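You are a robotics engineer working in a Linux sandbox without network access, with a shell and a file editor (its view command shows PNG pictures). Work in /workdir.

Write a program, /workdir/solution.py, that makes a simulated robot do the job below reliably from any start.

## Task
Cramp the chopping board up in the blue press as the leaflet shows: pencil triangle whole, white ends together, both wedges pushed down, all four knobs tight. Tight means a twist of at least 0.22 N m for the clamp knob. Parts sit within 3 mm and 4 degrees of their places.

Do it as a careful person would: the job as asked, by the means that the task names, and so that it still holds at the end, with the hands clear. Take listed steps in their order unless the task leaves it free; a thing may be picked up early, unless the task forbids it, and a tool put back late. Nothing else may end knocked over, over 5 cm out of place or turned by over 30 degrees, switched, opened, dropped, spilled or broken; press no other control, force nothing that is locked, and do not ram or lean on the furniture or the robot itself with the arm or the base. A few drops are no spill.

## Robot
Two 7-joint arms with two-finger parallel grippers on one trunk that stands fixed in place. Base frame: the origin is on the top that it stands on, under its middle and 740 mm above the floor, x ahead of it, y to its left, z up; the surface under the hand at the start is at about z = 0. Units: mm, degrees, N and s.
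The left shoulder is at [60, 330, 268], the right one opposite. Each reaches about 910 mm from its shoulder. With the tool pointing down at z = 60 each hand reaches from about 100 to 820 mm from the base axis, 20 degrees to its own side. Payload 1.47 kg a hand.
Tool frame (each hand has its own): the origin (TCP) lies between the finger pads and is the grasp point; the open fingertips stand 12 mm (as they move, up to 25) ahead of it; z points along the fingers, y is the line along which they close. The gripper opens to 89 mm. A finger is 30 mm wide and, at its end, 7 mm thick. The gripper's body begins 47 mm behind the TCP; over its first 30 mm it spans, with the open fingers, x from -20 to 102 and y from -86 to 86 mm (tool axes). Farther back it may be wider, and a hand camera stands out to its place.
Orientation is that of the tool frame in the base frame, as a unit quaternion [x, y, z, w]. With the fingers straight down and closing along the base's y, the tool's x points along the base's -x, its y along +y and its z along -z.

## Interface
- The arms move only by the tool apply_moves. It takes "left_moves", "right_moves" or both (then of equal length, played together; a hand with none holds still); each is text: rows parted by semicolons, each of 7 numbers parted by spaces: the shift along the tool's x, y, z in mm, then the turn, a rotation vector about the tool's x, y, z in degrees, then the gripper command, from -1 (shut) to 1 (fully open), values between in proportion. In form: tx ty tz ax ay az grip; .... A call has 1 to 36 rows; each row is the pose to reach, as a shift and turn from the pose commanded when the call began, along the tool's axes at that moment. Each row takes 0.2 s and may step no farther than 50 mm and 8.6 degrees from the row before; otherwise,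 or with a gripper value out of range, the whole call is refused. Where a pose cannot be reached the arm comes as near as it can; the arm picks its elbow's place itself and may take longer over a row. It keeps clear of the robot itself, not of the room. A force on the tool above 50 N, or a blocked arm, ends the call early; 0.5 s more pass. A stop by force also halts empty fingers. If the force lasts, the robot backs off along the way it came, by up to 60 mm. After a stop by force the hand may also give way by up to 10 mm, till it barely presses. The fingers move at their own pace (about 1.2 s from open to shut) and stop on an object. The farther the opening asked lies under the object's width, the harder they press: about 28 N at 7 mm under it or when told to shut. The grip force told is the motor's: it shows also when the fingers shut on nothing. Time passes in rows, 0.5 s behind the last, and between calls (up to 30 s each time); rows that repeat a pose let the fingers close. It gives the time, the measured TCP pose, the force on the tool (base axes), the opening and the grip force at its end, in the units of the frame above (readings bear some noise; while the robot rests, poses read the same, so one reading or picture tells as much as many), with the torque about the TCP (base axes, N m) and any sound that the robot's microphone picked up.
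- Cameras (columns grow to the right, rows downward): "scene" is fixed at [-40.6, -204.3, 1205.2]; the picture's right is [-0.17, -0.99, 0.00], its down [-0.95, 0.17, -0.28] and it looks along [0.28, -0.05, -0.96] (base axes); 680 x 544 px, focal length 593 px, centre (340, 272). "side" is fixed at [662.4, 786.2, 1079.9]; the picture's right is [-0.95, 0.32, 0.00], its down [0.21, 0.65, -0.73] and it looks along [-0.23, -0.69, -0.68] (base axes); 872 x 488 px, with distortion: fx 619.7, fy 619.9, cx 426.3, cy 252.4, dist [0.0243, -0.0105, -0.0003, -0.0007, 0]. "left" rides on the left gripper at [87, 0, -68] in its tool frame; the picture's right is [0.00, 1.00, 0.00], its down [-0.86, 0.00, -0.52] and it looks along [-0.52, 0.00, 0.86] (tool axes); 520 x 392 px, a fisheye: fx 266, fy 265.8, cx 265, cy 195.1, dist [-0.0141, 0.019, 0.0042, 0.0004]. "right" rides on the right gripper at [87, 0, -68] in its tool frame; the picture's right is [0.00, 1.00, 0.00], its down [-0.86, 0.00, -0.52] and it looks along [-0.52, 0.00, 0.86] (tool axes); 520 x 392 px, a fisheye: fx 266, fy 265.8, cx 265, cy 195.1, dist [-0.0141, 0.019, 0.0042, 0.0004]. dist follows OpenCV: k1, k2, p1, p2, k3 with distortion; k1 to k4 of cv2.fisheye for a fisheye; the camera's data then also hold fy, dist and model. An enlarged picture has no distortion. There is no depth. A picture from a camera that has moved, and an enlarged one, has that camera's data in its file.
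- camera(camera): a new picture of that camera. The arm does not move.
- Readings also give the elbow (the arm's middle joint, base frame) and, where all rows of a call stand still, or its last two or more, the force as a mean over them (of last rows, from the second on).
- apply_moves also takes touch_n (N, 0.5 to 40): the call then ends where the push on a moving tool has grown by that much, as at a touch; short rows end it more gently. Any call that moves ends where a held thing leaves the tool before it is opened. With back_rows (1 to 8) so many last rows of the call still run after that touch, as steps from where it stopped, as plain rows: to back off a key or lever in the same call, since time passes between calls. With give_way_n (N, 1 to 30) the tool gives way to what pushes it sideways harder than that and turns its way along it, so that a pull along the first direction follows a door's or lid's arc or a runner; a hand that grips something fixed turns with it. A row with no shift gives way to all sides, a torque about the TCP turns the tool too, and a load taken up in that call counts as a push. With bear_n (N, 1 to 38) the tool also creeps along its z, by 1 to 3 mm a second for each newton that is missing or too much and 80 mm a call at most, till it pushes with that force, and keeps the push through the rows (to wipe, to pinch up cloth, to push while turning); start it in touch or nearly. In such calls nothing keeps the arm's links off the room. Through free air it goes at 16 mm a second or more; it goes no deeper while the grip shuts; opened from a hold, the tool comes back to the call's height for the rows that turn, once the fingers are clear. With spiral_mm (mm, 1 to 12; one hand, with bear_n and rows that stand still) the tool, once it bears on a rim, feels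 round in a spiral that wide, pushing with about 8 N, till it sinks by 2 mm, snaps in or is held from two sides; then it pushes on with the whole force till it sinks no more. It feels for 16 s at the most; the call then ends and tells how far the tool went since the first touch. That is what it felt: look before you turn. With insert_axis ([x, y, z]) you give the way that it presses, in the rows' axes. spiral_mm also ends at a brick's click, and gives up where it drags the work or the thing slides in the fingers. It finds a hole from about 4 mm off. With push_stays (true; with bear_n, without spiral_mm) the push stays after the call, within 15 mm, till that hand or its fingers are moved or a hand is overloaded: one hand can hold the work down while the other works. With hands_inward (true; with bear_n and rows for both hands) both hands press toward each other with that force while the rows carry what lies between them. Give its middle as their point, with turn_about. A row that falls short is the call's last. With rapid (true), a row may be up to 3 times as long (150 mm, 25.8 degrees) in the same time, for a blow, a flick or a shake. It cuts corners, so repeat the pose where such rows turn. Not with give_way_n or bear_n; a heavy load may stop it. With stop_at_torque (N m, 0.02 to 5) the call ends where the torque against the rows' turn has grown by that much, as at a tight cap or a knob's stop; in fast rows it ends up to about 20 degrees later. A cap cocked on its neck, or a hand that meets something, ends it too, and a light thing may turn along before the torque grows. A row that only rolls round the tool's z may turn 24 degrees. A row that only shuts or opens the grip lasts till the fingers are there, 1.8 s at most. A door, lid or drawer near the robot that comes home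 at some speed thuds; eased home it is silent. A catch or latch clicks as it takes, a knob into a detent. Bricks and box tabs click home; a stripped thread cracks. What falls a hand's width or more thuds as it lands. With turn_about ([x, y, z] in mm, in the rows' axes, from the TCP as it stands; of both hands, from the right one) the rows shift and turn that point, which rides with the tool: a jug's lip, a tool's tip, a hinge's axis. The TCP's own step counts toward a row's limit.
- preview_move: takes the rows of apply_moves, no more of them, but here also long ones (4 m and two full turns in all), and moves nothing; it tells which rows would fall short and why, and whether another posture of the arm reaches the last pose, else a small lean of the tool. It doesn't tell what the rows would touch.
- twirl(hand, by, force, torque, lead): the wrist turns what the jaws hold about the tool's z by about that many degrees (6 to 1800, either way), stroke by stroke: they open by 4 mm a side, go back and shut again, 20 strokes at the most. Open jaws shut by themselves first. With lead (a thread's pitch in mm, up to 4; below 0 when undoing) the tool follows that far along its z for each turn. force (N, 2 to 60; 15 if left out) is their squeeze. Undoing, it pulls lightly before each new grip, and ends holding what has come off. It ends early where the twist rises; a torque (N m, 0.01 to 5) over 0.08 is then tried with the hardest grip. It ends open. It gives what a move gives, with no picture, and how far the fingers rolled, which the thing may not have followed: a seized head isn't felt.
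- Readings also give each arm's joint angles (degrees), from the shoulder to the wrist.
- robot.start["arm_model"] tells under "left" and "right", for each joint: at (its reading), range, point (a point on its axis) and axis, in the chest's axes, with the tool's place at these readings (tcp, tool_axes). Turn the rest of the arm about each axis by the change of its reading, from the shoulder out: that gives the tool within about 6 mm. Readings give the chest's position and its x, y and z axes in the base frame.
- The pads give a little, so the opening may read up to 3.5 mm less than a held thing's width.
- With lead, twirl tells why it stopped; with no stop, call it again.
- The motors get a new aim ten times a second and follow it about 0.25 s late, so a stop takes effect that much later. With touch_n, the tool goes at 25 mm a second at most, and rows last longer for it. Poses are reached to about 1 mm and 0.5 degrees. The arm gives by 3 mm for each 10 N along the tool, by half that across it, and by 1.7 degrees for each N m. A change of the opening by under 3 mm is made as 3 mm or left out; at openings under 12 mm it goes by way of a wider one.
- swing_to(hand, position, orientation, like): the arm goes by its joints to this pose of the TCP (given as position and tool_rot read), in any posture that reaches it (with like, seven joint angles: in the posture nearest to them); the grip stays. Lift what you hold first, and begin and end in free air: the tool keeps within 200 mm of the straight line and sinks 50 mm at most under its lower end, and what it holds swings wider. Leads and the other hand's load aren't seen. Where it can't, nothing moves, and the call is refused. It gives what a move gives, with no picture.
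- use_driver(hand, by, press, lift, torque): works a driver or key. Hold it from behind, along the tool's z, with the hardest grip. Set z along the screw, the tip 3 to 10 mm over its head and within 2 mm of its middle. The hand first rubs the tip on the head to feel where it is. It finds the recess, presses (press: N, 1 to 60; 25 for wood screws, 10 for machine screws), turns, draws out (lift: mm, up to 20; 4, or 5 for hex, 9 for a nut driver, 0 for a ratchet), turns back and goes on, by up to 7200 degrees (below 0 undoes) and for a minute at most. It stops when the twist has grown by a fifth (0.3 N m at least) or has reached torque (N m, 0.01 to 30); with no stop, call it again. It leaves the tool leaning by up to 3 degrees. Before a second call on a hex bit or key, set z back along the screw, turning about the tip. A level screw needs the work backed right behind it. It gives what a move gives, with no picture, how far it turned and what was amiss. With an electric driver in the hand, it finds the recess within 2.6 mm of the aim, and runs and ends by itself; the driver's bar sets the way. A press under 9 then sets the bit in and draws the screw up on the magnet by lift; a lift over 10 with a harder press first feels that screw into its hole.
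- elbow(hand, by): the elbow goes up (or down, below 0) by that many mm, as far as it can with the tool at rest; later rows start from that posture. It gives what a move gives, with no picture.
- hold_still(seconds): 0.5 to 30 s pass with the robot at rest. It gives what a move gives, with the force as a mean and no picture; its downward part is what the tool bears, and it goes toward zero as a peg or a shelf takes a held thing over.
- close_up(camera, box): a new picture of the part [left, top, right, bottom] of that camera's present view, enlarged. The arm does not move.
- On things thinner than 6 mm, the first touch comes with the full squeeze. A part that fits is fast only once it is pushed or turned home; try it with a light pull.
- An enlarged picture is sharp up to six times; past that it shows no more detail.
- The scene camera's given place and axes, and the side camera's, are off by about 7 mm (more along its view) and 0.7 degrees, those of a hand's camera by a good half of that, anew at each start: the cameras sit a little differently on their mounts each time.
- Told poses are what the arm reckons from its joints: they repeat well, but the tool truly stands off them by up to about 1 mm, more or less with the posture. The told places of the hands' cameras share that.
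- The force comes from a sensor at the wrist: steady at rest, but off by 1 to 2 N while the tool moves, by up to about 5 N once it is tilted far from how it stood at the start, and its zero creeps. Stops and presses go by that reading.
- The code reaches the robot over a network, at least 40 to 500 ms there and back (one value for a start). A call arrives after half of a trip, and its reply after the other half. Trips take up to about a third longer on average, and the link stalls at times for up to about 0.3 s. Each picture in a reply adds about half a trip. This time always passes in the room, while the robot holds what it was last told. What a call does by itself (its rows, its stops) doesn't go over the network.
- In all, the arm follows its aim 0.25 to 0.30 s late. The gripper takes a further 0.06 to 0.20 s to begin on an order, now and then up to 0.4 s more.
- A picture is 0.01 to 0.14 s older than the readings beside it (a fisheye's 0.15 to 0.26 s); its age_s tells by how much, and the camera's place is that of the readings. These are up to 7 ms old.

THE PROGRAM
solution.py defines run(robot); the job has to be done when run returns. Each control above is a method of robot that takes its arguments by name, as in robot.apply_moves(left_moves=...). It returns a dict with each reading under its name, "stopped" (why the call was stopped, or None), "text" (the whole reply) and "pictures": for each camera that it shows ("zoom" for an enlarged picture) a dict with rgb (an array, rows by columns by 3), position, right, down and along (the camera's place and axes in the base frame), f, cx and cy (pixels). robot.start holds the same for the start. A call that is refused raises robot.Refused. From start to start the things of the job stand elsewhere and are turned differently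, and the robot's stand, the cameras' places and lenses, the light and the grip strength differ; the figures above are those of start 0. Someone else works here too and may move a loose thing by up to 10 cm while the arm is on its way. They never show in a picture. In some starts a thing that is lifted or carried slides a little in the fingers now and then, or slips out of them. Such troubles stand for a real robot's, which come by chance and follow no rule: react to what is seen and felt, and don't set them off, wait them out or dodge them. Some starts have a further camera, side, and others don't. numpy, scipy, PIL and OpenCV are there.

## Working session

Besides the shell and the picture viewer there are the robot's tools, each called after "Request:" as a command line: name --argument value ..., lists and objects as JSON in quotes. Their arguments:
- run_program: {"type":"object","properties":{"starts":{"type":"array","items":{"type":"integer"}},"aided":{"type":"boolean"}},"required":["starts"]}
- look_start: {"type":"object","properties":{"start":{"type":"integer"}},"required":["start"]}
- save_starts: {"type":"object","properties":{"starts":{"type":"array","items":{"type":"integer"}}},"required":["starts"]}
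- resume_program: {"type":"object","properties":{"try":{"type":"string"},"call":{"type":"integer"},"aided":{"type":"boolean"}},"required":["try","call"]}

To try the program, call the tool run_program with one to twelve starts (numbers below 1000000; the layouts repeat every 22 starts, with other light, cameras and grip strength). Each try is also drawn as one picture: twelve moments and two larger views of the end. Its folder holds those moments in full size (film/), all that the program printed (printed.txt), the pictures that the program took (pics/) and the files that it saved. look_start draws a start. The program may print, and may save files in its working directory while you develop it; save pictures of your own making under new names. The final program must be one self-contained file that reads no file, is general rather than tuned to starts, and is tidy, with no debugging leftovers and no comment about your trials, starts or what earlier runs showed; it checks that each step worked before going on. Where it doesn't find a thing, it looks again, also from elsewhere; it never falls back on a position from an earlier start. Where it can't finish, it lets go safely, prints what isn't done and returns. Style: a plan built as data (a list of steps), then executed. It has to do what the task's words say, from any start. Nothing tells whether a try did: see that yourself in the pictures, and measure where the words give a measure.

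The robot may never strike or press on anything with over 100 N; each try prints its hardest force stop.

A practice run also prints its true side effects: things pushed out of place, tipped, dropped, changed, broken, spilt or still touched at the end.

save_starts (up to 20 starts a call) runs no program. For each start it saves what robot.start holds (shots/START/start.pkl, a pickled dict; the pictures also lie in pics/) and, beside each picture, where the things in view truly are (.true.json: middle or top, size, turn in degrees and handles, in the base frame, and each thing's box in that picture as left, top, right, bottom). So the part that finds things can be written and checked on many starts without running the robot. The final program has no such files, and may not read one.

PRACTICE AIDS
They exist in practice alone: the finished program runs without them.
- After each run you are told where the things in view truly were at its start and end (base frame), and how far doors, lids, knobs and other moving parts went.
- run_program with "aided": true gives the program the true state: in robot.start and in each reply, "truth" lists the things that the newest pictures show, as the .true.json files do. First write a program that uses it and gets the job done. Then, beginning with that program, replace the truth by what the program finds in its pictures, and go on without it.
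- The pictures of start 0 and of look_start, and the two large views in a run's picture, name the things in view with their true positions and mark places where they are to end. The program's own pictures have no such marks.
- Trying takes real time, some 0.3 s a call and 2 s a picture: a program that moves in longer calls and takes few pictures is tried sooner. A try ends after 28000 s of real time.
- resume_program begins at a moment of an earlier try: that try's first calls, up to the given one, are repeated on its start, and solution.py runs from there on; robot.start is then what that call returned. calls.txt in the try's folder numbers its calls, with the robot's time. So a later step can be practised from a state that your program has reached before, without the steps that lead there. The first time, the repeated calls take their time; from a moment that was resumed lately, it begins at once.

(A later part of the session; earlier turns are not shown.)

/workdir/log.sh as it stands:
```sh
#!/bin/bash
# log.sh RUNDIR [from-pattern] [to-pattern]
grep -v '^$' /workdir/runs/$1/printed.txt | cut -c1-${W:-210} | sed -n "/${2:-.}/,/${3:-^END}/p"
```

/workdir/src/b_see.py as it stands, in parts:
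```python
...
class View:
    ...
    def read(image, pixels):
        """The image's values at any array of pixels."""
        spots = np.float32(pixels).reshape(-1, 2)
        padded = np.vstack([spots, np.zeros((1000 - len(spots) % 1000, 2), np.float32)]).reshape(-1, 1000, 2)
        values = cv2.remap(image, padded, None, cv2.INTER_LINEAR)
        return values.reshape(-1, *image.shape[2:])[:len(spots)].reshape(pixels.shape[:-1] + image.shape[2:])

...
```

Request:
run_program --starts '[23,46,26,28,31,32,57,39,40,41]'

```text
start 23: the program ran to its end; ended at 1970 s after 852 calls; force stops 0; side effects: none; picture: runs/034_start23/film.png
truly, at the start (base frame, mm): marked stave middle [266.0, -558.0, 10.0], turned -94.0 degrees; marked stave middle [330.0, -10.0, 10.0], turned 91.0 degrees; marked stave middle [226.0, -489.0, 10.0], turned -88.0 degrees; marked stave middle [266.0, 171.0, 10.0], turned -102.0 degrees; marked stave middle [380.0, -655.0, 10.0], turned 89.0 degrees; marked stave middle [333.0, 56.0, 10.0], turned -89.0 degrees; green packing strip middle [544.0, -194.0, 9.0], turned -2.0 degrees; clamping bar middle [325.0, 257.0, 11.0], turned 179.0 degrees; red wedge middle [517.0, 106.0, 30.0], turned 141.0 degrees; green packing strip middle [485.0, -391.0, 9.0], turned 10.0 degrees; clamping bar middle [293.0, -727.0, 11.0], turned 3.0 degrees; red wedge middle [544.0, 179.0, 30.0], turned 38.0 degrees; clamp knob middle [523.0, -777.0, 15.0], turned -95.0 degrees; clamp knob middle [616.0, -583.0, 15.0], turned -25.0 degrees; clamp knob middle [485.0, -550.0, 15.0], turned -138.0 degrees; clamp knob middle [666.0, -21.0, 15.0], turned 62.0 degrees
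truly, at the end (base frame, mm): marked stave middle [315.0, -161.0, 40.0], turned -90.0 degrees; marked stave middle [316.0, -200.0, 40.0], turned -90.0 degrees; marked stave middle [315.0, -241.0, 40.0], turned -90.0 degrees; marked stave middle [316.0, -283.0, 40.0], turned -90.0 degrees; marked stave middle [316.0, -324.0, 40.0], turned -90.0 degrees; marked stave middle [316.0, -363.0, 40.0], turned -90.0 degrees; green packing strip middle [316.0, -391.0, 39.0], turned -90.0 degrees; clamping bar middle [241.0, -270.0, 61.0], turned -90.0 degrees; red wedge middle [349.0, -406.0, 50.0], turned 90.0 degrees; green packing strip middle [316.0, -136.0, 39.0], turned 90.0 degrees; clamping bar middle [391.0, -270.0, 61.0], turned -90.0 degrees; red wedge middle [282.0, -406.0, 50.0], turned -90.0 degrees; clamp knob middle [240.0, -98.0, 87.0], turned 136.0 degrees; clamp knob middle [390.0, -442.0, 87.0], turned 66.0 degrees; clamp knob middle [390.0, -98.0, 87.0], turned 59.0 degrees; clamp knob middle [240.0, -442.0, 87.0], turned 115.0 degrees

start 46: the program ran to its end; ended at 1716 s after 836 calls; force stops 0; side effects: none; picture: runs/034_start46/film.png
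truly, at the start (base frame, mm): marked stave middle [315.0, -595.0, 10.0], turned -90.0 degrees; marked stave middle [326.0, -42.0, 10.0], turned 92.0 degrees; marked stave middle [264.0, -533.0, 10.0], turned -85.0 degrees; marked stave middle [241.0, 125.0, 10.0], turned -85.0 degrees; marked stave middle [191.0, -663.0, 10.0], turned -92.0 degrees; marked stave middle [258.0, 47.0, 10.0], turned -90.0 degrees; green packing strip middle [504.0, -157.0, 9.0], turned -161.0 degrees; clamping bar middle [279.0, 205.0, 11.0], turned 0.0 degrees; red wedge middle [291.0, 266.0, 30.0], turned -51.0 degrees; green packing strip middle [462.0, -398.0, 9.0], turned -12.0 degrees; clamping bar middle [442.0, -737.0, 11.0], turned 2.0 degrees; red wedge middle [442.0, 122.0, 30.0], turned -115.0 degrees; clamp knob middle [530.0, -462.0, 15.0], turned 19.0 degrees; clamp knob middle [575.0, -628.0, 15.0], turned 135.0 degrees; clamp knob middle [329.0, -846.0, 15.0], turned -99.0 degrees; clamp knob middle [557.0, 181.0, 15.0], turned 73.0 degrees
truly, at the end (base frame, mm): marked stave middle [314.0, -161.0, 40.0], turned -90.0 degrees; marked stave middle [315.0, -200.0, 40.0], turned -90.0 degrees; marked stave middle [315.0, -241.0, 40.0], turned -90.0 degrees; marked stave middle [316.0, -283.0, 40.0], turned -90.0 degrees; marked stave middle [316.0, -324.0, 40.0], turned -90.0 degrees; marked stave middle [316.0, -363.0, 40.0], turned -90.0 degrees; green packing strip middle [315.0, -136.0, 39.0], turned 90.0 degrees; clamping bar middle [240.0, -270.0, 61.0], turned 90.0 degrees; red wedge middle [281.0, -406.0, 50.0], turned 90.0 degrees; green packing strip middle [316.0, -391.0, 39.0], turned -90.0 degrees; clamping bar middle [391.0, -271.0, 61.0], turned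 -90.0 degrees; red wedge middle [349.0, -406.0, 50.0], turned 90.0 degrees; clamp knob middle [390.0, -98.0, 87.0], turned -150.0 degrees; clamp knob middle [240.0, -98.0, 87.0], turned -2.0 degrees; clamp knob middle [390.0, -442.0, 87.0], turned 12.0 degrees; clamp knob middle [240.0, -442.0, 87.0], turned 85.0 degrees

start 26: the program ran to its end; ended at 1718 s after 865 calls; force stops 0; side effects: none; picture: runs/034_start26/film.png
truly, at the start (base frame, mm): marked stave middle [292.0, -600.0, 10.0], turned -89.0 degrees; marked stave middle [285.0, -15.0, 10.0], turned 92.0 degrees; marked stave middle [212.0, -501.0, 10.0], turned -114.0 degrees; marked stave middle [326.0, 122.0, 10.0], turned -88.0 degrees; marked stave middle [167.0, -683.0, 10.0], turned 75.0 degrees; marked stave middle [315.0, 55.0, 10.0], turned -90.0 degrees; green packing strip middle [484.0, -132.0, 9.0], turned -168.0 degrees; clamping bar middle [426.0, 194.0, 11.0], turned 2.0 degrees; red wedge middle [318.0, 274.0, 30.0], turned 82.0 degrees; green packing strip middle [492.0, -388.0, 9.0], turned 8.0 degrees; clamping bar middle [425.0, -790.0, 11.0], turned -4.0 degrees; red wedge middle [646.0, 55.0, 30.0], turned 132.0 degrees; clamp knob middle [450.0, -549.0, 15.0], turned -35.0 degrees; clamp knob middle [513.0, -715.0, 15.0], turned 146.0 degrees; clamp knob middle [337.0, -671.0, 15.0], turned 96.0 degrees; clamp knob middle [514.0, 105.0, 15.0], turned -89.0 degrees
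truly, at the end (base frame, mm): marked stave middle [315.0, -161.0, 40.0], turned -90.0 degrees; marked stave middle [315.0, -200.0, 40.0], turned -90.0 degrees; marked stave middle [316.0, -241.0, 40.0], turned -90.0 degrees; marked stave middle [316.0, -283.0, 40.0], turned -90.0 degrees; marked stave middle [316.0, -324.0, 40.0], turned -90.0 degrees; marked stave middle [316.0, -363.0, 40.0], turned -90.0 degrees; green packing strip middle [314.0, -392.0, 39.0], turned 90.0 degrees; clamping bar middle [240.0, -269.0, 61.0], turned -90.0 degrees; red wedge middle [349.0, -406.0, 49.0], turned -90.0 degrees; green packing strip middle [315.0, -136.0, 39.0], turned 90.0 degrees; clamping bar middle [391.0, -269.0, 61.0], turned -90.0 degrees; red wedge middle [282.0, -406.0, 50.0], turned -90.0 degrees; clamp knob middle [390.0, -442.0, 87.0], turned 42.0 degrees; clamp knob middle [240.0, -98.0, 87.0], turned 25.0 degrees; clamp knob middle [390.0, -98.0, 87.0], turned -34.0 degrees; clamp knob middle [240.0, -442.0, 87.0], turned -94.0 degrees

start 28: the program ran to its end; ended at 1697 s after 840 calls; force stops 0; side effects: none; picture: runs/034_start28/film.png
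truly, at the start (base frame, mm): marked stave middle [222.0, -603.0, 10.0], turned -100.0 degrees; marked stave middle [244.0, -16.0, 10.0], turned 92.0 degrees; marked stave middle [314.0, -528.0, 10.0], turned -92.0 degrees; marked stave middle [241.0, 129.0, 10.0], turned -88.0 degrees; marked stave middle [351.0, -832.0, 10.0], turned 106.0 degrees; marked stave middle [326.0, 55.0, 10.0], turned -86.0 degrees; green packing strip middle [515.0, -137.0, 9.0], turned 9.0 degrees; clamping bar middle [363.0, 192.0, 11.0], turned -2.0 degrees; red wedge middle [553.0, 105.0, 30.0], turned -88.0 degrees; green packing strip middle [518.0, -393.0, 9.0], turned -1.0 degrees; clamping bar middle [366.0, -731.0, 11.0], turned 0.0 degrees; red wedge middle [633.0, 63.0, 30.0], turned 59.0 degrees; clamp knob middle [573.0, -559.0, 15.0], turned -101.0 degrees; clamp knob middle [395.0, -676.0, 15.0], turned 72.0 degrees; clamp knob middle [502.0, -547.0, 15.0], turned -130.0 degrees; clamp knob middle [504.0, 269.0, 15.0], turned 11.0 degrees
truly, at the end (base frame, mm): marked stave middle [315.0, -161.0, 40.0], turned -90.0 degrees; marked stave middle [316.0, -200.0, 40.0], turned -90.0 degrees; marked stave middle [316.0, -241.0, 40.0], turned -90.0 degrees; marked stave middle [316.0, -283.0, 40.0], turned -90.0 degrees; marked stave middle [316.0, -324.0, 40.0], turned -90.0 degrees; marked stave middle [315.0, -363.0, 40.0], turned -90.0 degrees; green packing strip middle [315.0, -391.0, 39.0], turned -90.0 degrees; clamping bar middle [240.0, -270.0, 61.0], turned -90.0 degrees; red wedge middle [349.0, -406.0, 50.0], turned 90.0 degrees; green packing strip middle [316.0, -136.0, 39.0], turned 90.0 degrees; clamping bar middle [391.0, -269.0, 61.0], turned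 -90.0 degrees; red wedge middle [281.0, -406.0, 50.0], turned -90.0 degrees; clamp knob middle [240.0, -98.0, 87.0], turned 121.0 degrees; clamp knob middle [390.0, -98.0, 87.0], turned -63.0 degrees; clamp knob middle [390.0, -442.0, 87.0], turned -46.0 degrees; clamp knob middle [240.0, -442.0, 87.0], turned -79.0 degrees

start 31: the program ran to its end; ended at 1768 s after 842 calls; force stops 0; side effects: none; picture: runs/034_start31/film.png
truly, at the start (base frame, mm): marked stave middle [307.0, -590.0, 10.0], turned -95.0 degrees; marked stave middle [315.0, -25.0, 10.0], turned 82.0 degrees; marked stave middle [279.0, -506.0, 10.0], turned -101.0 degrees; marked stave middle [211.0, 125.0, 10.0], turned -91.0 degrees; marked stave middle [223.0, -668.0, 10.0], turned 95.0 degrees; marked stave middle [315.0, 55.0, 10.0], turned -90.0 degrees; green packing strip middle [473.0, -141.0, 9.0], turned -3.0 degrees; clamping bar middle [360.0, 192.0, 11.0], turned -2.0 degrees; red wedge middle [378.0, 285.0, 30.0], turned 106.0 degrees; green packing strip middle [465.0, -446.0, 9.0], turned 3.0 degrees; clamping bar middle [275.0, -754.0, 11.0], turned -175.0 degrees; red wedge middle [325.0, 249.0, 30.0], turned -94.0 degrees; clamp knob middle [585.0, -479.0, 15.0], turned -142.0 degrees; clamp knob middle [529.0, -579.0, 15.0], turned 39.0 degrees; clamp knob middle [542.0, -753.0, 15.0], turned 98.0 degrees; clamp knob middle [550.0, 133.0, 15.0], turned 110.0 degrees
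truly, at the end (base frame, mm): marked stave middle [315.0, -161.0, 40.0], turned -90.0 degrees; marked stave middle [316.0, -200.0, 40.0], turned -90.0 degrees; marked stave middle [315.0, -241.0, 40.0], turned -90.0 degrees; marked stave middle [316.0, -283.0, 40.0], turned -90.0 degrees; marked stave middle [316.0, -324.0, 40.0], turned -90.0 degrees; marked stave middle [316.0, -363.0, 40.0], turned -90.0 degrees; green packing strip middle [316.0, -392.0, 39.0], turned -90.0 degrees; clamping bar middle [241.0, -269.0, 61.0], turned -90.0 degrees; red wedge middle [281.0, -406.0, 50.0], turned -90.0 degrees; green packing strip middle [317.0, -136.0, 39.0], turned 90.0 degrees; clamping bar middle [391.0, -269.0, 61.0], turned 90.0 degrees; red wedge middle [349.0, -406.0, 50.0], turned 90.0 degrees; clamp knob middle [390.0, -442.0, 87.0], turned -66.0 degrees; clamp knob middle [390.0, -98.0, 87.0], turned -124.0 degrees; clamp knob middle [240.0, -98.0, 87.0], turned -23.0 degrees; clamp knob middle [240.0, -442.0, 87.0], turned 109.0 degrees

start 32: the program ran to its end; ended at 1701 s after 824 calls; force stops 0; side effects: none; picture: runs/034_start32/film.png
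truly, at the start (base frame, mm): marked stave middle [211.0, -597.0, 10.0], turned -81.0 degrees; marked stave middle [297.0, -31.0, 10.0], turned 103.0 degrees; marked stave middle [331.0, -513.0, 10.0], turned 93.0 degrees; marked stave middle [264.0, 150.0, 10.0], turned -74.0 degrees; marked stave middle [292.0, -673.0, 10.0], turned 86.0 degrees; marked stave middle [296.0, 54.0, 10.0], turned -90.0 degrees; green packing strip middle [508.0, -174.0, 9.0], turned -175.0 degrees; clamping bar middle [449.0, 293.0, 11.0], turned 175.0 degrees; red wedge middle [492.0, 175.0, 30.0], turned -48.0 degrees; green packing strip middle [489.0, -489.0, 9.0], turned -4.0 degrees; clamping bar middle [290.0, -759.0, 11.0], turned 7.0 degrees; red wedge middle [602.0, 59.0, 30.0], turned 68.0 degrees; clamp knob middle [498.0, -347.0, 15.0], turned 156.0 degrees; clamp knob middle [408.0, -582.0, 15.0], turned 79.0 degrees; clamp knob middle [532.0, -650.0, 15.0], turned -10.0 degrees; clamp knob middle [415.0, 222.0, 15.0], turned 64.0 degrees
truly, at the end (base frame, mm): marked stave middle [316.0, -161.0, 40.0], turned -90.0 degrees; marked stave middle [315.0, -200.0, 40.0], turned -90.0 degrees; marked stave middle [316.0, -241.0, 40.0], turned -90.0 degrees; marked stave middle [315.0, -283.0, 40.0], turned -90.0 degrees; marked stave middle [316.0, -324.0, 40.0], turned -90.0 degrees; marked stave middle [316.0, -363.0, 40.0], turned -90.0 degrees; green packing strip middle [316.0, -391.0, 39.0], turned 90.0 degrees; clamping bar middle [240.0, -270.0, 61.0], turned 90.0 degrees; red wedge middle [349.0, -406.0, 48.0], turned 90.0 degrees; green packing strip middle [316.0, -136.0, 39.0], turned 90.0 degrees; clamping bar middle [391.0, -269.0, 61.0], turned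 -90.0 degrees; red wedge middle [280.0, -406.0, 50.0], turned -90.0 degrees; clamp knob middle [390.0, -442.0, 87.0], turned -140.0 degrees; clamp knob middle [390.0, -98.0, 87.0], turned -74.0 degrees; clamp knob middle [240.0, -98.0, 87.0], turned -143.0 degrees; clamp knob middle [240.0, -442.0, 87.0], turned 56.0 degrees

start 57: the program ran to its end; ended at 1735 s after 855 calls; force stops 0; side effects: none; picture: runs/034_start57/film.png
truly, at the start (base frame, mm): marked stave middle [243.0, -596.0, 10.0], turned -79.0 degrees; marked stave middle [217.0, -39.0, 10.0], turned 108.0 degrees; marked stave middle [246.0, -491.0, 10.0], turned -93.0 degrees; marked stave middle [333.0, 122.0, 10.0], turned -90.0 degrees; marked stave middle [391.0, -676.0, 10.0], turned 86.0 degrees; marked stave middle [315.0, 55.0, 10.0], turned -90.0 degrees; green packing strip middle [543.0, -235.0, 9.0], turned -2.0 degrees; clamping bar middle [392.0, 191.0, 11.0], turned 1.0 degrees; red wedge middle [507.0, -71.0, 30.0], turned 22.0 degrees; green packing strip middle [477.0, -416.0, 9.0], turned -18.0 degrees; clamping bar middle [339.0, -742.0, 11.0], turned 2.0 degrees; red wedge middle [430.0, -12.0, 30.0], turned 28.0 degrees; clamp knob middle [433.0, -812.0, 15.0], turned 100.0 degrees; clamp knob middle [397.0, -595.0, 15.0], turned -95.0 degrees; clamp knob middle [500.0, -576.0, 15.0], turned 81.0 degrees; clamp knob middle [226.0, 259.0, 15.0], turned 51.0 degrees
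truly, at the end (base frame, mm): marked stave middle [315.0, -161.0, 40.0], turned -90.0 degrees; marked stave middle [316.0, -200.0, 40.0], turned -90.0 degrees; marked stave middle [316.0, -241.0, 40.0], turned -90.0 degrees; marked stave middle [315.0, -283.0, 40.0], turned -90.0 degrees; marked stave middle [315.0, -324.0, 40.0], turned -90.0 degrees; marked stave middle [316.0, -363.0, 40.0], turned -90.0 degrees; green packing strip middle [315.0, -392.0, 39.0], turned -90.0 degrees; clamping bar middle [240.0, -270.0, 61.0], turned -90.0 degrees; red wedge middle [280.0, -406.0, 50.0], turned -90.0 degrees; green packing strip middle [316.0, -136.0, 39.0], turned -90.0 degrees; clamping bar middle [391.0, -270.0, 61.0], turned -90.0 degrees; red wedge middle [349.0, -406.0, 50.0], turned -90.0 degrees; clamp knob middle [240.0, -98.0, 87.0], turned -24.0 degrees; clamp knob middle [390.0, -98.0, 87.0], turned 124.0 degrees; clamp knob middle [390.0, -442.0, 87.0], turned 165.0 degrees; clamp knob middle [240.0, -442.0, 87.0], turned 168.0 degrees

start 39: the program ran to its end; ended at 1808 s after 845 calls; force stops 0; side effects: none; picture: runs/034_start39/film.png
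truly, at the start (base frame, mm): marked stave middle [299.0, -593.0, 10.0], turned -89.0 degrees; marked stave middle [323.0, -39.0, 10.0], turned 90.0 degrees; marked stave middle [305.0, -522.0, 10.0], turned -86.0 degrees; marked stave middle [283.0, 131.0, 10.0], turned -91.0 degrees; marked stave middle [323.0, -662.0, 10.0], turned 92.0 degrees; marked stave middle [312.0, 29.0, 10.0], turned -90.0 degrees; green packing strip middle [473.0, -224.0, 9.0], turned 0.0 degrees; clamping bar middle [399.0, 187.0, 11.0], turned 0.0 degrees; red wedge middle [290.0, 309.0, 30.0], turned -132.0 degrees; green packing strip middle [548.0, -214.0, 9.0], turned -177.0 degrees; clamping bar middle [380.0, -744.0, 11.0], turned -177.0 degrees; red wedge middle [533.0, -77.0, 30.0], turned 68.0 degrees; clamp knob middle [568.0, -650.0, 15.0], turned 85.0 degrees; clamp knob middle [532.0, -477.0, 15.0], turned -136.0 degrees; clamp knob middle [491.0, -664.0, 15.0], turned -48.0 degrees; clamp knob middle [498.0, 131.0, 15.0], turned -110.0 degrees
truly, at the end (base frame, mm): marked stave middle [316.0, -161.0, 40.0], turned -90.0 degrees; marked stave middle [316.0, -200.0, 40.0], turned -90.0 degrees; marked stave middle [316.0, -241.0, 40.0], turned -90.0 degrees; marked stave middle [316.0, -283.0, 40.0], turned -90.0 degrees; marked stave middle [316.0, -324.0, 40.0], turned -90.0 degrees; marked stave middle [316.0, -363.0, 40.0], turned -90.0 degrees; green packing strip middle [315.0, -136.0, 39.0], turned -90.0 degrees; clamping bar middle [241.0, -271.0, 61.0], turned -90.0 degrees; red wedge middle [281.0, -406.0, 49.0], turned 90.0 degrees; green packing strip middle [316.0, -391.0, 39.0], turned 90.0 degrees; clamping bar middle [390.0, -270.0, 61.0],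 turned 90.0 degrees; red wedge middle [349.0, -406.0, 50.0], turned -90.0 degrees; clamp knob middle [240.0, -98.0, 87.0], turned -46.0 degrees; clamp knob middle [390.0, -98.0, 87.0], turned 54.0 degrees; clamp knob middle [390.0, -442.0, 87.0], turned -22.0 degrees; clamp knob middle [240.0, -442.0, 87.0], turned -126.0 degrees

start 40: the program ran to its end; ended at 1737 s after 824 calls; force stops 0; side effects: none; picture: runs/034_start40/film.png
truly, at the start (base frame, mm): marked stave middle [330.0, -595.0, 10.0], turned -90.0 degrees; marked stave middle [218.0, -21.0, 10.0], turned 84.0 degrees; marked stave middle [261.0, -528.0, 10.0], turned -82.0 degrees; marked stave middle [328.0, 134.0, 10.0], turned -94.0 degrees; marked stave middle [286.0, -670.0, 10.0], turned 83.0 degrees; marked stave middle [312.0, 57.0, 10.0], turned -86.0 degrees; green packing strip middle [475.0, -190.0, 9.0], turned -7.0 degrees; clamping bar middle [420.0, 277.0, 11.0], turned 26.0 degrees; red wedge middle [601.0, 18.0, 30.0], turned -74.0 degrees; green packing strip middle [541.0, -493.0, 9.0], turned 179.0 degrees; clamping bar middle [540.0, -743.0, 11.0], turned -178.0 degrees; red wedge middle [482.0, 146.0, 30.0], turned 83.0 degrees; clamp knob middle [663.0, -582.0, 15.0], turned -112.0 degrees; clamp knob middle [470.0, -362.0, 15.0], turned -35.0 degrees; clamp knob middle [449.0, -686.0, 15.0], turned -80.0 degrees; clamp knob middle [587.0, 132.0, 15.0], turned -91.0 degrees
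truly, at the end (base frame, mm): marked stave middle [316.0, -161.0, 40.0], turned -90.0 degrees; marked stave middle [315.0, -200.0, 40.0], turned -90.0 degrees; marked stave middle [315.0, -241.0, 40.0], turned -90.0 degrees; marked stave middle [315.0, -283.0, 40.0], turned -90.0 degrees; marked stave middle [316.0, -324.0, 40.0], turned -90.0 degrees; marked stave middle [316.0, -363.0, 40.0], turned -90.0 degrees; green packing strip middle [316.0, -136.0, 39.0], turned -90.0 degrees; clamping bar middle [239.0, -271.0, 61.0], turned -90.0 degrees; red wedge middle [280.0, -406.0, 50.0], turned 90.0 degrees; green packing strip middle [315.0, -391.0, 39.0], turned -90.0 degrees; clamping bar middle [389.0, -271.0, 61.0], turned 90.0 degrees; red wedge middle [347.0, -406.0, 50.0], turned -90.0 degrees; clamp knob middle [240.0, -98.0, 87.0], turned 97.0 degrees; clamp knob middle [390.0, -98.0, 87.0], turned 138.0 degrees; clamp knob middle [390.0, -442.0, 87.0], turned 28.0 degrees; clamp knob middle [240.0, -442.0, 87.0], turned -95.0 degrees

start 41: the program ran to its end; ended at 1622 s after 814 calls; force stops 0; side effects: none; picture: runs/034_start41/film.png
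truly, at the start (base frame, mm): marked stave middle [286.0, -610.0, 10.0], turned -90.0 degrees; marked stave middle [297.0, -41.0, 10.0], turned 93.0 degrees; marked stave middle [234.0, -507.0, 10.0], turned -97.0 degrees; marked stave middle [298.0, 162.0, 10.0], turned -103.0 degrees; marked stave middle [362.0, -677.0, 10.0], turned 87.0 degrees; marked stave middle [297.0, 50.0, 10.0], turned -88.0 degrees; green packing strip middle [550.0, -306.0, 9.0], turned 178.0 degrees; clamping bar middle [415.0, 273.0, 11.0], turned -10.0 degrees; red wedge middle [485.0, 136.0, 30.0], turned 141.0 degrees; green packing strip middle [493.0, -285.0, 9.0], turned -7.0 degrees; clamping bar middle [381.0, -736.0, 11.0], turned 0.0 degrees; red wedge middle [492.0, -69.0, 30.0], turned -121.0 degrees; clamp knob middle [456.0, -433.0, 15.0], turned -41.0 degrees; clamp knob middle [305.0, -821.0, 15.0], turned 154.0 degrees; clamp knob middle [481.0, -532.0, 15.0], turned 101.0 degrees; clamp knob middle [452.0, -127.0, 15.0], turned -32.0 degrees
truly, at the end (base frame, mm): marked stave middle [316.0, -161.0, 40.0], turned -90.0 degrees; marked stave middle [315.0, -200.0, 40.0], turned -90.0 degrees; marked stave middle [315.0, -241.0, 40.0], turned -90.0 degrees; marked stave middle [316.0, -283.0, 40.0], turned -90.0 degrees; marked stave middle [316.0, -324.0, 40.0], turned -90.0 degrees; marked stave middle [316.0, -363.0, 40.0], turned -90.0 degrees; green packing strip middle [316.0, -391.0, 39.0], turned 90.0 degrees; clamping bar middle [241.0, -270.0, 61.0], turned -90.0 degrees; red wedge middle [281.0, -406.0, 50.0], turned 90.0 degrees; green packing strip middle [316.0, -136.0, 39.0], turned -90.0 degrees; clamping bar middle [391.0, -270.0, 61.0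], turned -90.0 degrees; red wedge middle [349.0, -406.0, 50.0], turned 90.0 degrees; clamp knob middle [390.0, -98.0, 87.0], turned 148.0 degrees; clamp knob middle [240.0, -98.0, 87.0], turned 42.0 degrees; clamp knob middle [390.0, -442.0, 87.0], turned -171.0 degrees; clamp knob middle [240.0, -442.0, 87.0], turned -9.0 degrees
```

```bash
cd /workdir; for d in runs/034_start*; do echo == $d; grep -E '!!|^END|^Not done|cramped' $d/printed.txt | cut -c1-130 | uniq -c; done
```

```text
== runs/034_start23
      1 !!TROUBLE the fingers did not close on the strip as they should
      1 The board is cramped up.
      1 END calls 852 pics 75 t1969.7 real2465
== runs/034_start26
      1 !!TROUBLE a finger met something beside the stave 4
      1 The board is cramped up.
      1 END calls 865 pics 81 t1718.2 real2129
== runs/034_start28
      1 The board is cramped up.
      1 END calls 840 pics 68 t1697.4 real2211
== runs/034_start31
      1 The board is cramped up.
      1 END calls 842 pics 74 t1767.6 real2232
== runs/034_start32
      1 The board is cramped up.
      1 END calls 824 pics 67 t1700.8 real2213
== runs/034_start39
      1 The board is cramped up.
      1 END calls 845 pics 67 t1807.7 real2289
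== runs/034_start40
      1 The board is cramped up.
      1 END calls 824 pics 67 t1736.6 real2215
== runs/034_start41
      1 The board is cramped up.
      1 END calls 814 pics 67 t1622.2 real2114
== runs/034_start46
      1 The board is cramped up.
      1 END calls 836 pics 68 t1716.2 real2247
== runs/034_start57
      3 !!TROUBLE the right arm fell short of its aim
      1 !!TROUBLE the right arm has no clear way
      1 !!TROUBLE the right arm fell short of its aim
      1 The board is cramped up.
      1 END calls 855 pics 70 t1734.5 real2295
```

```bash
cd /workdir && for d in runs/034_start*; do echo -n "$d "; python3 - $d <<'E'
import sys,re
t=open(sys.argv[1]+'/printed.txt').read()
out=[]
for sec in re.split(r'===== ',t)[1:]:
    if 'tighten a knob' in sec.split('\n')[0]:
        m=[int(x) for x in re.findall(r'roll\(.*m\[ *-?\d+ +-?\d+ +(-?\d+)\]',sec)]
        out.append(f"{len(m)}:{'/'.join(map(str,m[-3:]))}")
print(*out)
E
done; grep -h -A16 '===== 12 ' runs/034_start32/printed.txt | cut -c1-150 | head -5; W=150 ./log.sh 034_start32 '===== 10 ' '===== 13 ' | grep -E '=====|shift|inspect|push_down' | cut -c1-150 | head -70
```

```text
runs/034_start23 15:30/34/33 4:38/29/36 17:14/36/37 3:-25/41/60 3:-11/35/33 4:40/27/35 4:26/42/41 3:-24/45/53
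runs/034_start26 14:-5/34/34 3:-32/46/34 22:26/34/44 3:-34/43/47 9:-3/44/47 3:-51/45/36 6:31/39/47 3:-43/46/56
runs/034_start28 21:18/40/37 3:-45/45/50 14:32/39/34 7:27/49/44 3:-31/35/38 3:-39/44/51 4:27/41/39 7:40/31/51
runs/034_start31 20:39/27/43 3:-38/42/33 20:34/32/37 3:-29/36/47 4:32/39/48 4:41/28/38 3:-28/37/41 3:-37/40/48
runs/034_start32 24:32/37/35 3:-24/51/45 18:25/34/36 3:-28/50/49 3:-31/39/33 3:-30/50/46 4:31/33/36 3:-21/50/53
runs/034_start39 26:1/47/45 3:-29/55/51 20:32/39/33 3:-48/42/45 4:31/33/45 3:-44/49/46 3:-30/37/41 3:-40/39/43
runs/034_start40 12:4/33/37 3:-42/55/54 14:12/37/37 3:-29/45/47 7:38/31/43 3:-33/44/55 3:-30/41/38 3:-39/49/46
runs/034_start41 22:18/36/34 3:-48/55/45 13:33/21/38 3:-50/55/62 7:21/45/37 3:-47/55/48 3:-29/38/38 3:-49/57/59
runs/034_start46 17:13/34/38 3:-33/58/53 17:7/39/39 3:-46/55/40 6:8/34/33 3:-50/56/55 6:21/36/42 3:-51/48/42
runs/034_start57 22:26/39/41 6:27/39/51 27:-23/42/36 3:-32/34/39 4:21/33/46 3:-41/42/34 3:-18/36/49 4:32/40/49
#320 t637 ===== 12 push both wedges down {} real741
#320 t637 >> push_down(wedge(280.9,-404.9,50.9 y-90.0 t4.8))
#321   travel(right (280.9,-411.9,135.1 y-90.0 t4.8)) -> None err[-0.4  0.2  0.1] q[ -8. -44. -18. 168.  -9.  57.  75.]
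#322   grip(right 0) -> None | (280.6,-411.7,135.3 y-90.1 t4.7) f[-0.8 -0.2  0.2] m[  0 -11  -2] w0.0
#323   feel(right (280.9,-408.8,97.2 y-90.0 t4.8) 2 1.50) -> True | (280.6,-410.4,106.0 y-90.1 t4.7) f[-0.5 -0.2  0.3] m[ 0 -6 -1] w0.0
#268 t550 ===== 10 drive the back wedge {'x': 34} real627
#281   shift(right [-0.5  0.1 -2.5]) -> None | (348.8,-410.4,99.1 y-89.6 t4.2) f[-3.  -0.7  5.5] m[-8  9  0] w30.0 part(33.7,-138.0,63.7 y-89.6 t4.5)
#282   shift(right [-0.9  0.7 -2.5]) -> None | (348.7,-410.2,98.7 y-89.8 t4.1) f[-3.2 -1.7 10.2] m[-11   8   0] w30.0 part(33.7,-137.9,63.2 y-89.7 t4.
#283   shift(right [-0.9  0.4 -2.5]) -> None | (349.1,-409.9,97.0 y-89.7 t4.1) f[-2.1 -2.1 10.8] m[-13   0  -2] w30.0 part(34.3,-137.6,61.5 y-89.7 t4.
#284   shift(right [-1.   0.3 -2.5]) -> None | (348.6,-409.9,94.9 y-89.7 t4.0) f[-0.6 -2.  10.3] m[-10 -11  -3] w30.0 part(33.9,-137.7,59.4 y-89.7 t4.
#285   shift(right [-0.3  0.4 -2.5]) -> None | (349.0,-409.6,92.9 y-89.9 t4.5) f[-0.3 -2.2 11.4] m[-12  -7  -4] w30.0 part(34.2,-137.1,57.5 y-89.9 t4.
#286   shift(right [-0.5  0.3 -2.5]) -> None | (349.2,-410.0,91.8 y-90.1 t4.5) f[-1.6 -2.  14.4] m[ -6  -3 -10] w30.0 part(34.4,-137.5,56.4 y-90.0 t4.
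#287   shift(right [-0.9  0.6 -1.4]) -> None | (349.1,-409.5,91.4 y-90.1 t4.5) f[-1.7 -3.2 17.2] m[-4  2 -8] w30.0 part(34.3,-137.0,56.0 y-90.0 t4.8)
#288   shift(right [-0.9  0.1 -1.4]) -> None | (348.9,-409.5,91.2 y-90.1 t4.5) f[ 1.1 -2.7 16.3] m[-4 -5 -9] w30.0 part(34.2,-137.0,55.8 y-90.0 t4.8)
#289   shift(right [-0.2  0.2 -1.4]) -> None | (349.0,-409.5,90.0 y-89.9 t4.7) f[ 0.2 -2.7 19. ] m[ 3 -3 -7] w30.0 part(34.3,-136.9,54.6 y-89.9 t5.0)
#290   shift(right [-0.4  0.3 -1.4]) -> None | (349.0,-409.5,89.3 y-89.9 t4.5) f[ 0.8 -4.  19.1] m[ 4 -5 -6] w30.0 part(34.4,-137.0,53.9 y-89.9 t4.8)
#291   shift(right [-0.3  0.1 -1.4]) -> None | (348.9,-409.2,87.3 y-89.9 t4.6) f[ 0.8 -3.7 18.8] m[-3 -4 -5] w30.0 part(34.4,-136.6,51.9 y-89.9 t4.9)
#292   shift(right [-0.2  0.1 -1.4]) -> None | (348.8,-409.5,86.6 y-89.9 t4.6) f[ 0.7 -4.2 19.2] m[ 0 -4 -5] w30.0 part(34.3,-136.9,51.2 y-89.9 t4.9)
#293   shift(right [ 6.9 -3.2 10.6]) -> None | (349.1,-409.7,86.4 y-89.9 t4.7) f[-0.1 -0.9 -0.2] m[  0 -23 -12] w30.0 part(34.2,-137.0,51.0 y-89.9 t5.
#295 t594 ===== 11 drive the front wedge {'x': -34} real686
#310   shift(right [-0.7  0.2 -2.5]) -> None | (281.3,-409.8,97.7 y-89.9 t5.0) f[-0.9  3.   5.3] m[20 -4 -2] w30.0 part(-33.8,-137.5,61.7 y-89.9 t5.0)
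#311   shift(right [-0.8  1.  -2.4]) -> None | (281.3,-409.4,97.7 y-90.0 t4.7) f[-3.5  0.6 12.1] m[ 2  7 -5] w30.0 part(-33.8,-137.4,61.7 y-90.0 t4.7)
#312   shift(right [-1.3  0.3 -2.5]) -> None | (281.1,-409.7,96.0 y-89.9 t4.5) f[-1.   0.  11.1] m[ -4 -11  -2] w30.0 part(-33.8,-137.8,60.0 y-89.9 t4
#313   shift(right [-0.6  0.5 -2.5]) -> None | (281.0,-409.5,93.9 y-89.9 t4.5) f[ 0.4 -0.1 11.6] m[ -2 -18  -2] w30.0 part(-33.8,-137.6,57.9 y-89.9 t4
#314   shift(right [-0.3  0.5 -2.5]) -> None | (280.5,-409.0,90.7 y-89.9 t4.4) f[-0.1 -0.9 10.5] m[-11 -15  -3] w30.0 part(-34.3,-137.2,54.7 y-89.9 t4
#315   shift(right [-0.   0.1 -2.5]) -> None | (280.3,-409.2,88.8 y-90.1 t4.4) f[-0.2 -1.  11.9] m[ -5 -12  -3] w30.0 part(-34.5,-137.4,52.8 y-90.0 t4
#316   shift(right [ 0.1  0.3 -1.9]) -> None | (280.5,-409.0,87.9 y-90.2 t4.4) f[-2.3 -2.7 14.1] m[-9 -2 -7] w30.0 part(-34.3,-137.2,51.9 y-90.2 t4.4)
#317   shift(right [-0.5 -0.1 -1.4]) -> None | (280.2,-409.0,87.1 y-90.2 t4.7) f[-1.2 -0.4 15.3] m[ 8 -3 -6] w30.0 part(-34.6,-137.0,51.1 y-90.2 t4.7)
#318   shift(right [ 3.1 -2.3  7.5]) -> None | (280.3,-408.9,87.1 y-90.2 t4.7) f[ 1.2 -2.2 -0.9] m[ -6 -26  -9] w30.0 part(-34.5,-136.9,51.1 y-90.2 t4
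#320 t637 ===== 12 push both wedges down {} real741
#320 t637 >> push_down(wedge(280.9,-404.9,50.9 y-90.0 t4.8))
#324   shift(right [ 0.2  0.8 -1.8]) -> None | (281.1,-410.1,105.9 y-90.0 t4.5) f[-1.3 -1.1  4.2] m[-7 -4 -1] w0.0
#325   shift(right [-0.3  0.5 -1.7]) -> None | (281.2,-410.1,106.1 y-90.0 t4.5) f[-2.6 -0.6  7. ] m[-6 -2 -1] w0.0
#326   shift(right [-0.7  0.6 -1.9]) -> None | (281.4,-410.0,105.9 y-90.1 t4.3) f[-2.1 -1.9 10.2] m[-11  -3  -2] w0.0
#327   shift(right [-0.7  0.3 -1.7]) -> None | (281.8,-410.0,105.0 y-90.1 t4.4) f[-3.4 -1.8 13.9] m[-6  3 -2] w0.0
#328   shift(right [-1.2  0.4 -1.4]) -> None | (281.5,-410.0,104.8 y-90.1 t4.5) f[-1.2 -1.8 15. ] m[-5 -3  0] w0.0
#329   shift(right [-0.6  0.5 -1.4]) -> None | (281.3,-410.1,104.5 y-90.1 t4.5) f[-1.8 -2.2 16.2] m[2 1 1] w0.0
#330   shift(right [ 4.  -2.8  8.4]) -> None | (281.2,-409.9,104.5 y-90.0 t4.7) f[-1.1 -0.8  0.7] m[  4 -12  -2] w0.0
#331   push_down(wedge(280.9,-404.9,50.9 y-90.0 t4.8)) -> -0.71 
#335   inspect(wedge(280.9,-404.9,50.9 y-90.0 t4.8) (-34.0,-136.5,50.9 y-90.0 t4.8) 0.35) -> None [-0.8 -0.7  0.   0. ] sup 1.00 1.00 0.79 0.76 0.35 0
#335 t665 >> push_down(wedge(348.9,-404.9,50.9 y-90.0 t4.8))
#341   shift(right [-0.2  0.8 -2.4]) -> None | (349.2,-410.6,108.5 y-90.1 t4.4) f[-0.7 -1.4  4. ] m[-4 -6 -2] w0.0
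#342   shift(right [-0.3  0.7 -2.5]) -> None | (349.4,-410.5,108.4 y-90.2 t4.2) f[-4.2 -3.4 10.9] m[-13   0  -2] w0.0
#343   shift(right [-1.1  0.4 -2.5]) -> None | (349.6,-410.7,108.4 y-90.2 t4.1) f[-2.9 -3.2 13.5] m[-16   0  -3] w0.0
#344   shift(right [-1.   0.6 -2.5]) -> None | (349.7,-411.1,106.9 y-90.2 t4.0) f[-2.8 -4.2 15.6] m[-18   7  -2] w0.0
#345   shift(right [-1.   0.8 -2.4]) -> None | (349.4,-410.8,106.0 y-90.2 t3.9) f[-2.  -6.2 18.1] m[-24   0   1] w0.0
#346   shift(right [-0.7  0.2 -1.9]) -> None | (349.3,-411.0,105.1 y-90.1 t4.0) f[ 0.  -6.4 19.6] m[-15  -2  -2] w0.0
#347   shift(right [-0.2  0.4 -1.4]) -> None | (349.4,-410.8,104.6 y-90.1 t3.9) f[-2.1 -7.6 21.9] m[-21  -1   3] w0.0
#348   shift(right [-0.7  0.  -1.4]) -> None | (349.3,-411.5,102.5 y-90.2 t4.1) f[-0.8 -8.3 20.3] m[ 4 -5  0] w0.0
#349   shift(right [ 5.4 -4.8 10.9]) -> None | (349.2,-411.0,102.5 y-90.1 t4.6) f[-0.5 -0.3  0. ] m[ 2 -7 -1] w0.0
#350   push_down(wedge(348.9,-404.9,50.9 y-90.0 t4.8)) -> -2.71 
#352   inspect(wedge(348.9,-404.9,50.9 y-90.0 t4.8) (34.0,-136.5,50.9 y-90.0 t4.8) 0.35) -> None [ 0.2 -1.   0.   0. ] sup 1.00 1.00 0.62 0.79 0.45 0.
#352 t695 >> push_down(wedge(280.0,-405.6,50.9 y-90.1 t4.8))
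#358   shift(right [0. 0. 0.]) -> None | (281.1,-409.4,104.5 y-89.9 t4.9) f[-0.7 -0.4  0.1] m[  2 -10  -2] w0.0
#359   push_down(wedge(280.0,-405.6,50.9 y-90.1 t4.8)) -> -0.71 
#359 t710 >> push_down(wedge(349.0,-405.9,50.9 y-90.0 t4.8))
#364   shift(right [0. 0. 0.]) -> None | (349.0,-408.7,102.9 y-89.9 t4.6) f[-0.4 -0.3 -0.1] m[ 2 -6 -2] w0.0
#365   push_down(wedge(349.0,-405.9,50.9 y-90.0 t4.8)) -> -2.31 
#365 t722 ===== 13 put on the back bar {'x': 75.0, 'pitch': 0} real850
```

```bash
cd /workdir && n=$(grep -n 'fell short' runs/034_start57/printed.txt | head -1 | cut -d: -f1); sed -n "$((n-14)),+62p" runs/034_start57/printed.txt | cut -c1-190
```

```text
#590   grip(right 45) -> None | (240.3,-97.7,116.2 y-97.9 t0.2) f[-0.4 -0.3  0.6] m[ 4 -3 -1] w44.4
#591   roll(right -214.85 24) -> False | (239.9,-97.6,115.3 y117.3 t0.2) f[-0.7 -0.1  0.4] m[-1 -7 -1] w44.4
#593   feel(right (240.3,-97.7,114.9 y117.0 t0.0) 5) -> False | (239.5,-98.0,115.0 y117.2 t0.1) f[-0.5 -0.5  0.7] m[ 6 -4 -3] w44.4
#594   grip(right 0) -> None | (240.0,-97.9,115.1 y117.2 t0.4) f[1.8 0.8 0.3] m[ 0 -4 -1] w34.8
#595   roll(right 129.60 24 stop_at_torque=0.09) -> False | (240.0,-97.9,114.7 y-12.6 t0.3) f[-1.1  0.1  0.6] m[ 2 -7  0] w34.8
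#595   wind(knob(240.3,-97.7,87.0 y0.0 t0.0) 5.66 24) -> False 
#596   grip(right 45) -> None | (240.0,-97.8,114.6 y-12.6 t0.3) f[-0.7 -0.2  0.6] m[ 1 -8 -1] w44.4
#597 t1219 ===== 22 start a knob on its stud {'x': -75.0, 'y': -172.0} real1389
#597 t1219 >> fetch(knob)
    elbow {'hand': 'right', 'by': 250} [49.2, -30.3, 3.0, 157.6, 1.9, 52.5, 63.3]
#600   travel(right (280.9,241.5,136.3 y161.9 t20.0)) -> None err[0.3 0.1 0.5] q[  55.   35.    9.   84.   16.   65. -106.]
#601   look(right) ->  pic66
#601   locate(right knob(225.3,259.7,15.0 y26.9 t0.0) -18.12) -> True knob(225.6,258.4,15.0 y26.9 t0.0)
#601 t1228 >> pick_up(right knob(225.6,258.4,15.0 y26.9 t0.0) G[4.2 (228.4,257.5,40.8 y-18.1 t0.0) o54])
!!TROUBLE the right arm fell short of its aim
#603 t1235 >> recover()
!!TROUBLE the right arm fell short of its aim
!!TROUBLE the right arm fell short of its aim
    swing_to {'hand': 'right', 'position': [358.259746902544, 95.95906303027573, 360.0], 'orientation': [0.9888925676560135, -0.14863206126101047, -9.10108890369849e-18, 6.055220588402721e-1
#606   unwind(right (358.3,96.0,360.0 y-17.1 t0.0)) -> None [55.  9.  0. 84. -0. 87. 72.]
#606 t1239 ===== 22 start a knob on its stud {'x': -75.0, 'y': -172.0} real1406
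#606 t1239 >> fetch(knob)
#608   travel(right (264.2,236.7,136.3 y-153.1 t20.0)) -> None err[-0.8 -0.   0.2] q[  45.   50.   36.   65.  -12.   86. -131.]
#609   look(right) ->  pic67
#609   locate(right knob(225.6,258.4,15.0 y26.9 t0.0) 26.88) -> True knob(226.9,259.1,15.0 y27.7 t0.0)
#609 t1248 >> pick_up(right knob(226.9,259.1,15.0 y27.7 t0.0) G[2.1 (231.0,257.8,40.8 y27.7 t0.0) o46])
!!TROUBLE the right arm has no clear way
#609 t1248 >> recover()
#610   grip(right 95.80) -> None | (263.3,236.7,136.5 y-153.1 t20.1) f[-0.5 -0.2  1.9] m[  5 -13  -1] w88.8
#611 t1252 ===== 22 start a knob on its stud {'x': -75.0, 'y': -172.0} real1417
#611 t1252 >> fetch(knob)
#612   travel(right (282.8,241.7,136.3 y162.7 t20.0)) -> None err[ 0.4  0.2 -0.3] q[ 40.  39.  30.  84.   1.  64. -99.]
#613   look(right) ->  pic68
#613   locate(right knob(226.9,259.1,15.0 y27.7 t0.0) 72.72) -> True knob(225.8,257.7,15.0 y27.7 t0.0)
#613 t1254 >> pick_up(right knob(225.8,257.7,15.0 y27.7 t0.0) G[1.4 (227.7,257.1,40.8 y72.7 t0.0) o42])
!!TROUBLE the right arm fell short of its aim
#614 t1259 >> recover()
#616 t1264 ===== 22 start a knob on its stud {'x': -75.0, 'y': -172.0} real1427
#616 t1264 >> fetch(knob)
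#617   travel(right (282.9,270.6,136.3 y-167.3 t20.0)) -> None err[ 0.2 -0.3 -0.9] q[  65.   53.   -2.   52.   17.   88. -132.]
#618   look(right) ->  pic69
#618   locate(right knob(225.8,257.7,15.0 y27.7 t0.0) -77.27) -> True knob(225.9,258.0,15.0 y27.7 t0.0)
#618 t1270 >> pick_up(right knob(225.9,258.0,15.0 y27.7 t0.0) G[0.8 (229.5,255.8,40.8 y-77.3 t0.0) o46])
    elbow {'hand': 'right', 'by': 250} [78.4, 30.4, -6.0, 86.0, 3.5, 63.9, 145.3]
#621   travel(right (229.5,255.8,166.8 y-77.3 t0.0)) -> None err[ 0.9  0.2 -0.9] q[ 78.  30.  -6.  86.   4.  64. 145.]
#622   grip(right 46.00) -> None | (230.1,255.9,166.0 y-73.6 t0.2) f[-0.6 -0.5  0.4] m[ 6 -5 -2] w46.4
#624   feel(right (229.5,255.8,40.8 y-77.3 t0.0) 5 5) -> False | (229.8,255.2,40.5 y-77.1 t0.3) f[-0.6 -0.7  0.5] m[ 7 -6 -2] w46.4
#625   grip(right 0) -> None | (229.8,255.3,40.6 y-77.2 t0.5) f[-0.6 -0.6  0.8] m[ 6 -6 -2] w34.4
    elbow {'hand': 'right', 'by': 250} [-16.1, -55.4, -16.1, 171.0, -15.0, 64.0, -137.0]
#629   travel(right (238.7,-438.7,147.6 y118.2 t0.0)) -> None err[ 1.3 -0.5 -0.7] q[ -16.  -55.  -16.  171.  -15.   64. -137.]
#630   look(right) ->  pic70
       check_hold Fit[s0.83 seen0.72 [-1.4 -0.3 -1.2  0.8  0. ]]
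#630   check_hold(right) -> None hold(-4.7,-0.3,24.4 y0.0 t0.8)[-0.  -0.8 -0. ]
#631   travel(right (238.2,-437.2,129.3 y118.2 t0.8)) -> None err[-0.8 -0.5  0.5] q[ -17.  -55.  -17.  174.  -16.   61. -137.]
#632   feel(right (238.2,-437.2,112.3 y118.2 t0.8) 3 1.50) -> True | (237.9,-437.3,120.2 y118.3 t0.9) f[-0.2 -0.6  0.7] m[ 3  2 -2] w34.4 part(-75.3,-172.2,95.9 y118.3 t0.1)
#633   bear(right 4) -> False | (237.9,-437.3,120.2 y118.3 t0.8) f[-2.5  1.2  5.8] m[ 7  7 -1] w34.4 part(-75.3,-172.1,95.9 y118.3 t0.0)
#636   feel(right (234.9,-441.9,125.1 y178.1 t0.8) 7 1) -> True | (234.9,-441.9,119.1 y177.9 t0.8) f[ 0.3 -1.1  0.4] m[ 1 -2 -4] w34.4 part(-75.4,-172.7,94.8 y177.9 t0.1)
#637   grip(right 44.40) -> None | (235.0,-440.7,119.0 y178.4 t0.8) f[-0.4 -0.4  0.4] m[ 3 -1 -1] w44.4
#637 t1320 ===== 23 run the knob down {'x': -75.0, 'y': -172.0} real1481
#637 t1320 >> wind(knob(240.4,-441.7,87.0 y0.0 t0.0) 5.66 24)
#638   grip(right 45) -> None | (235.0,-440.8,119.0 y178.4 t0.8) f[-0.4 -0.5  0.3] m[ 3 -1 -1] w44.4
#639   roll(right -299.26 24) -> False | (235.1,-441.0,118.9 y117.6 t1.0) f[-0.6 -0.7  0.5] m[ 8 -3 -1] w44.4
#641   feel(right (240.4,-441.7,120.2 y118.2 t0.0) 5) -> False | (239.7,-441.4,120.3 y118.0 t0.1) f[-0.6 -0.4  0.5] m[ 3 -5 -1] w44.4
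```

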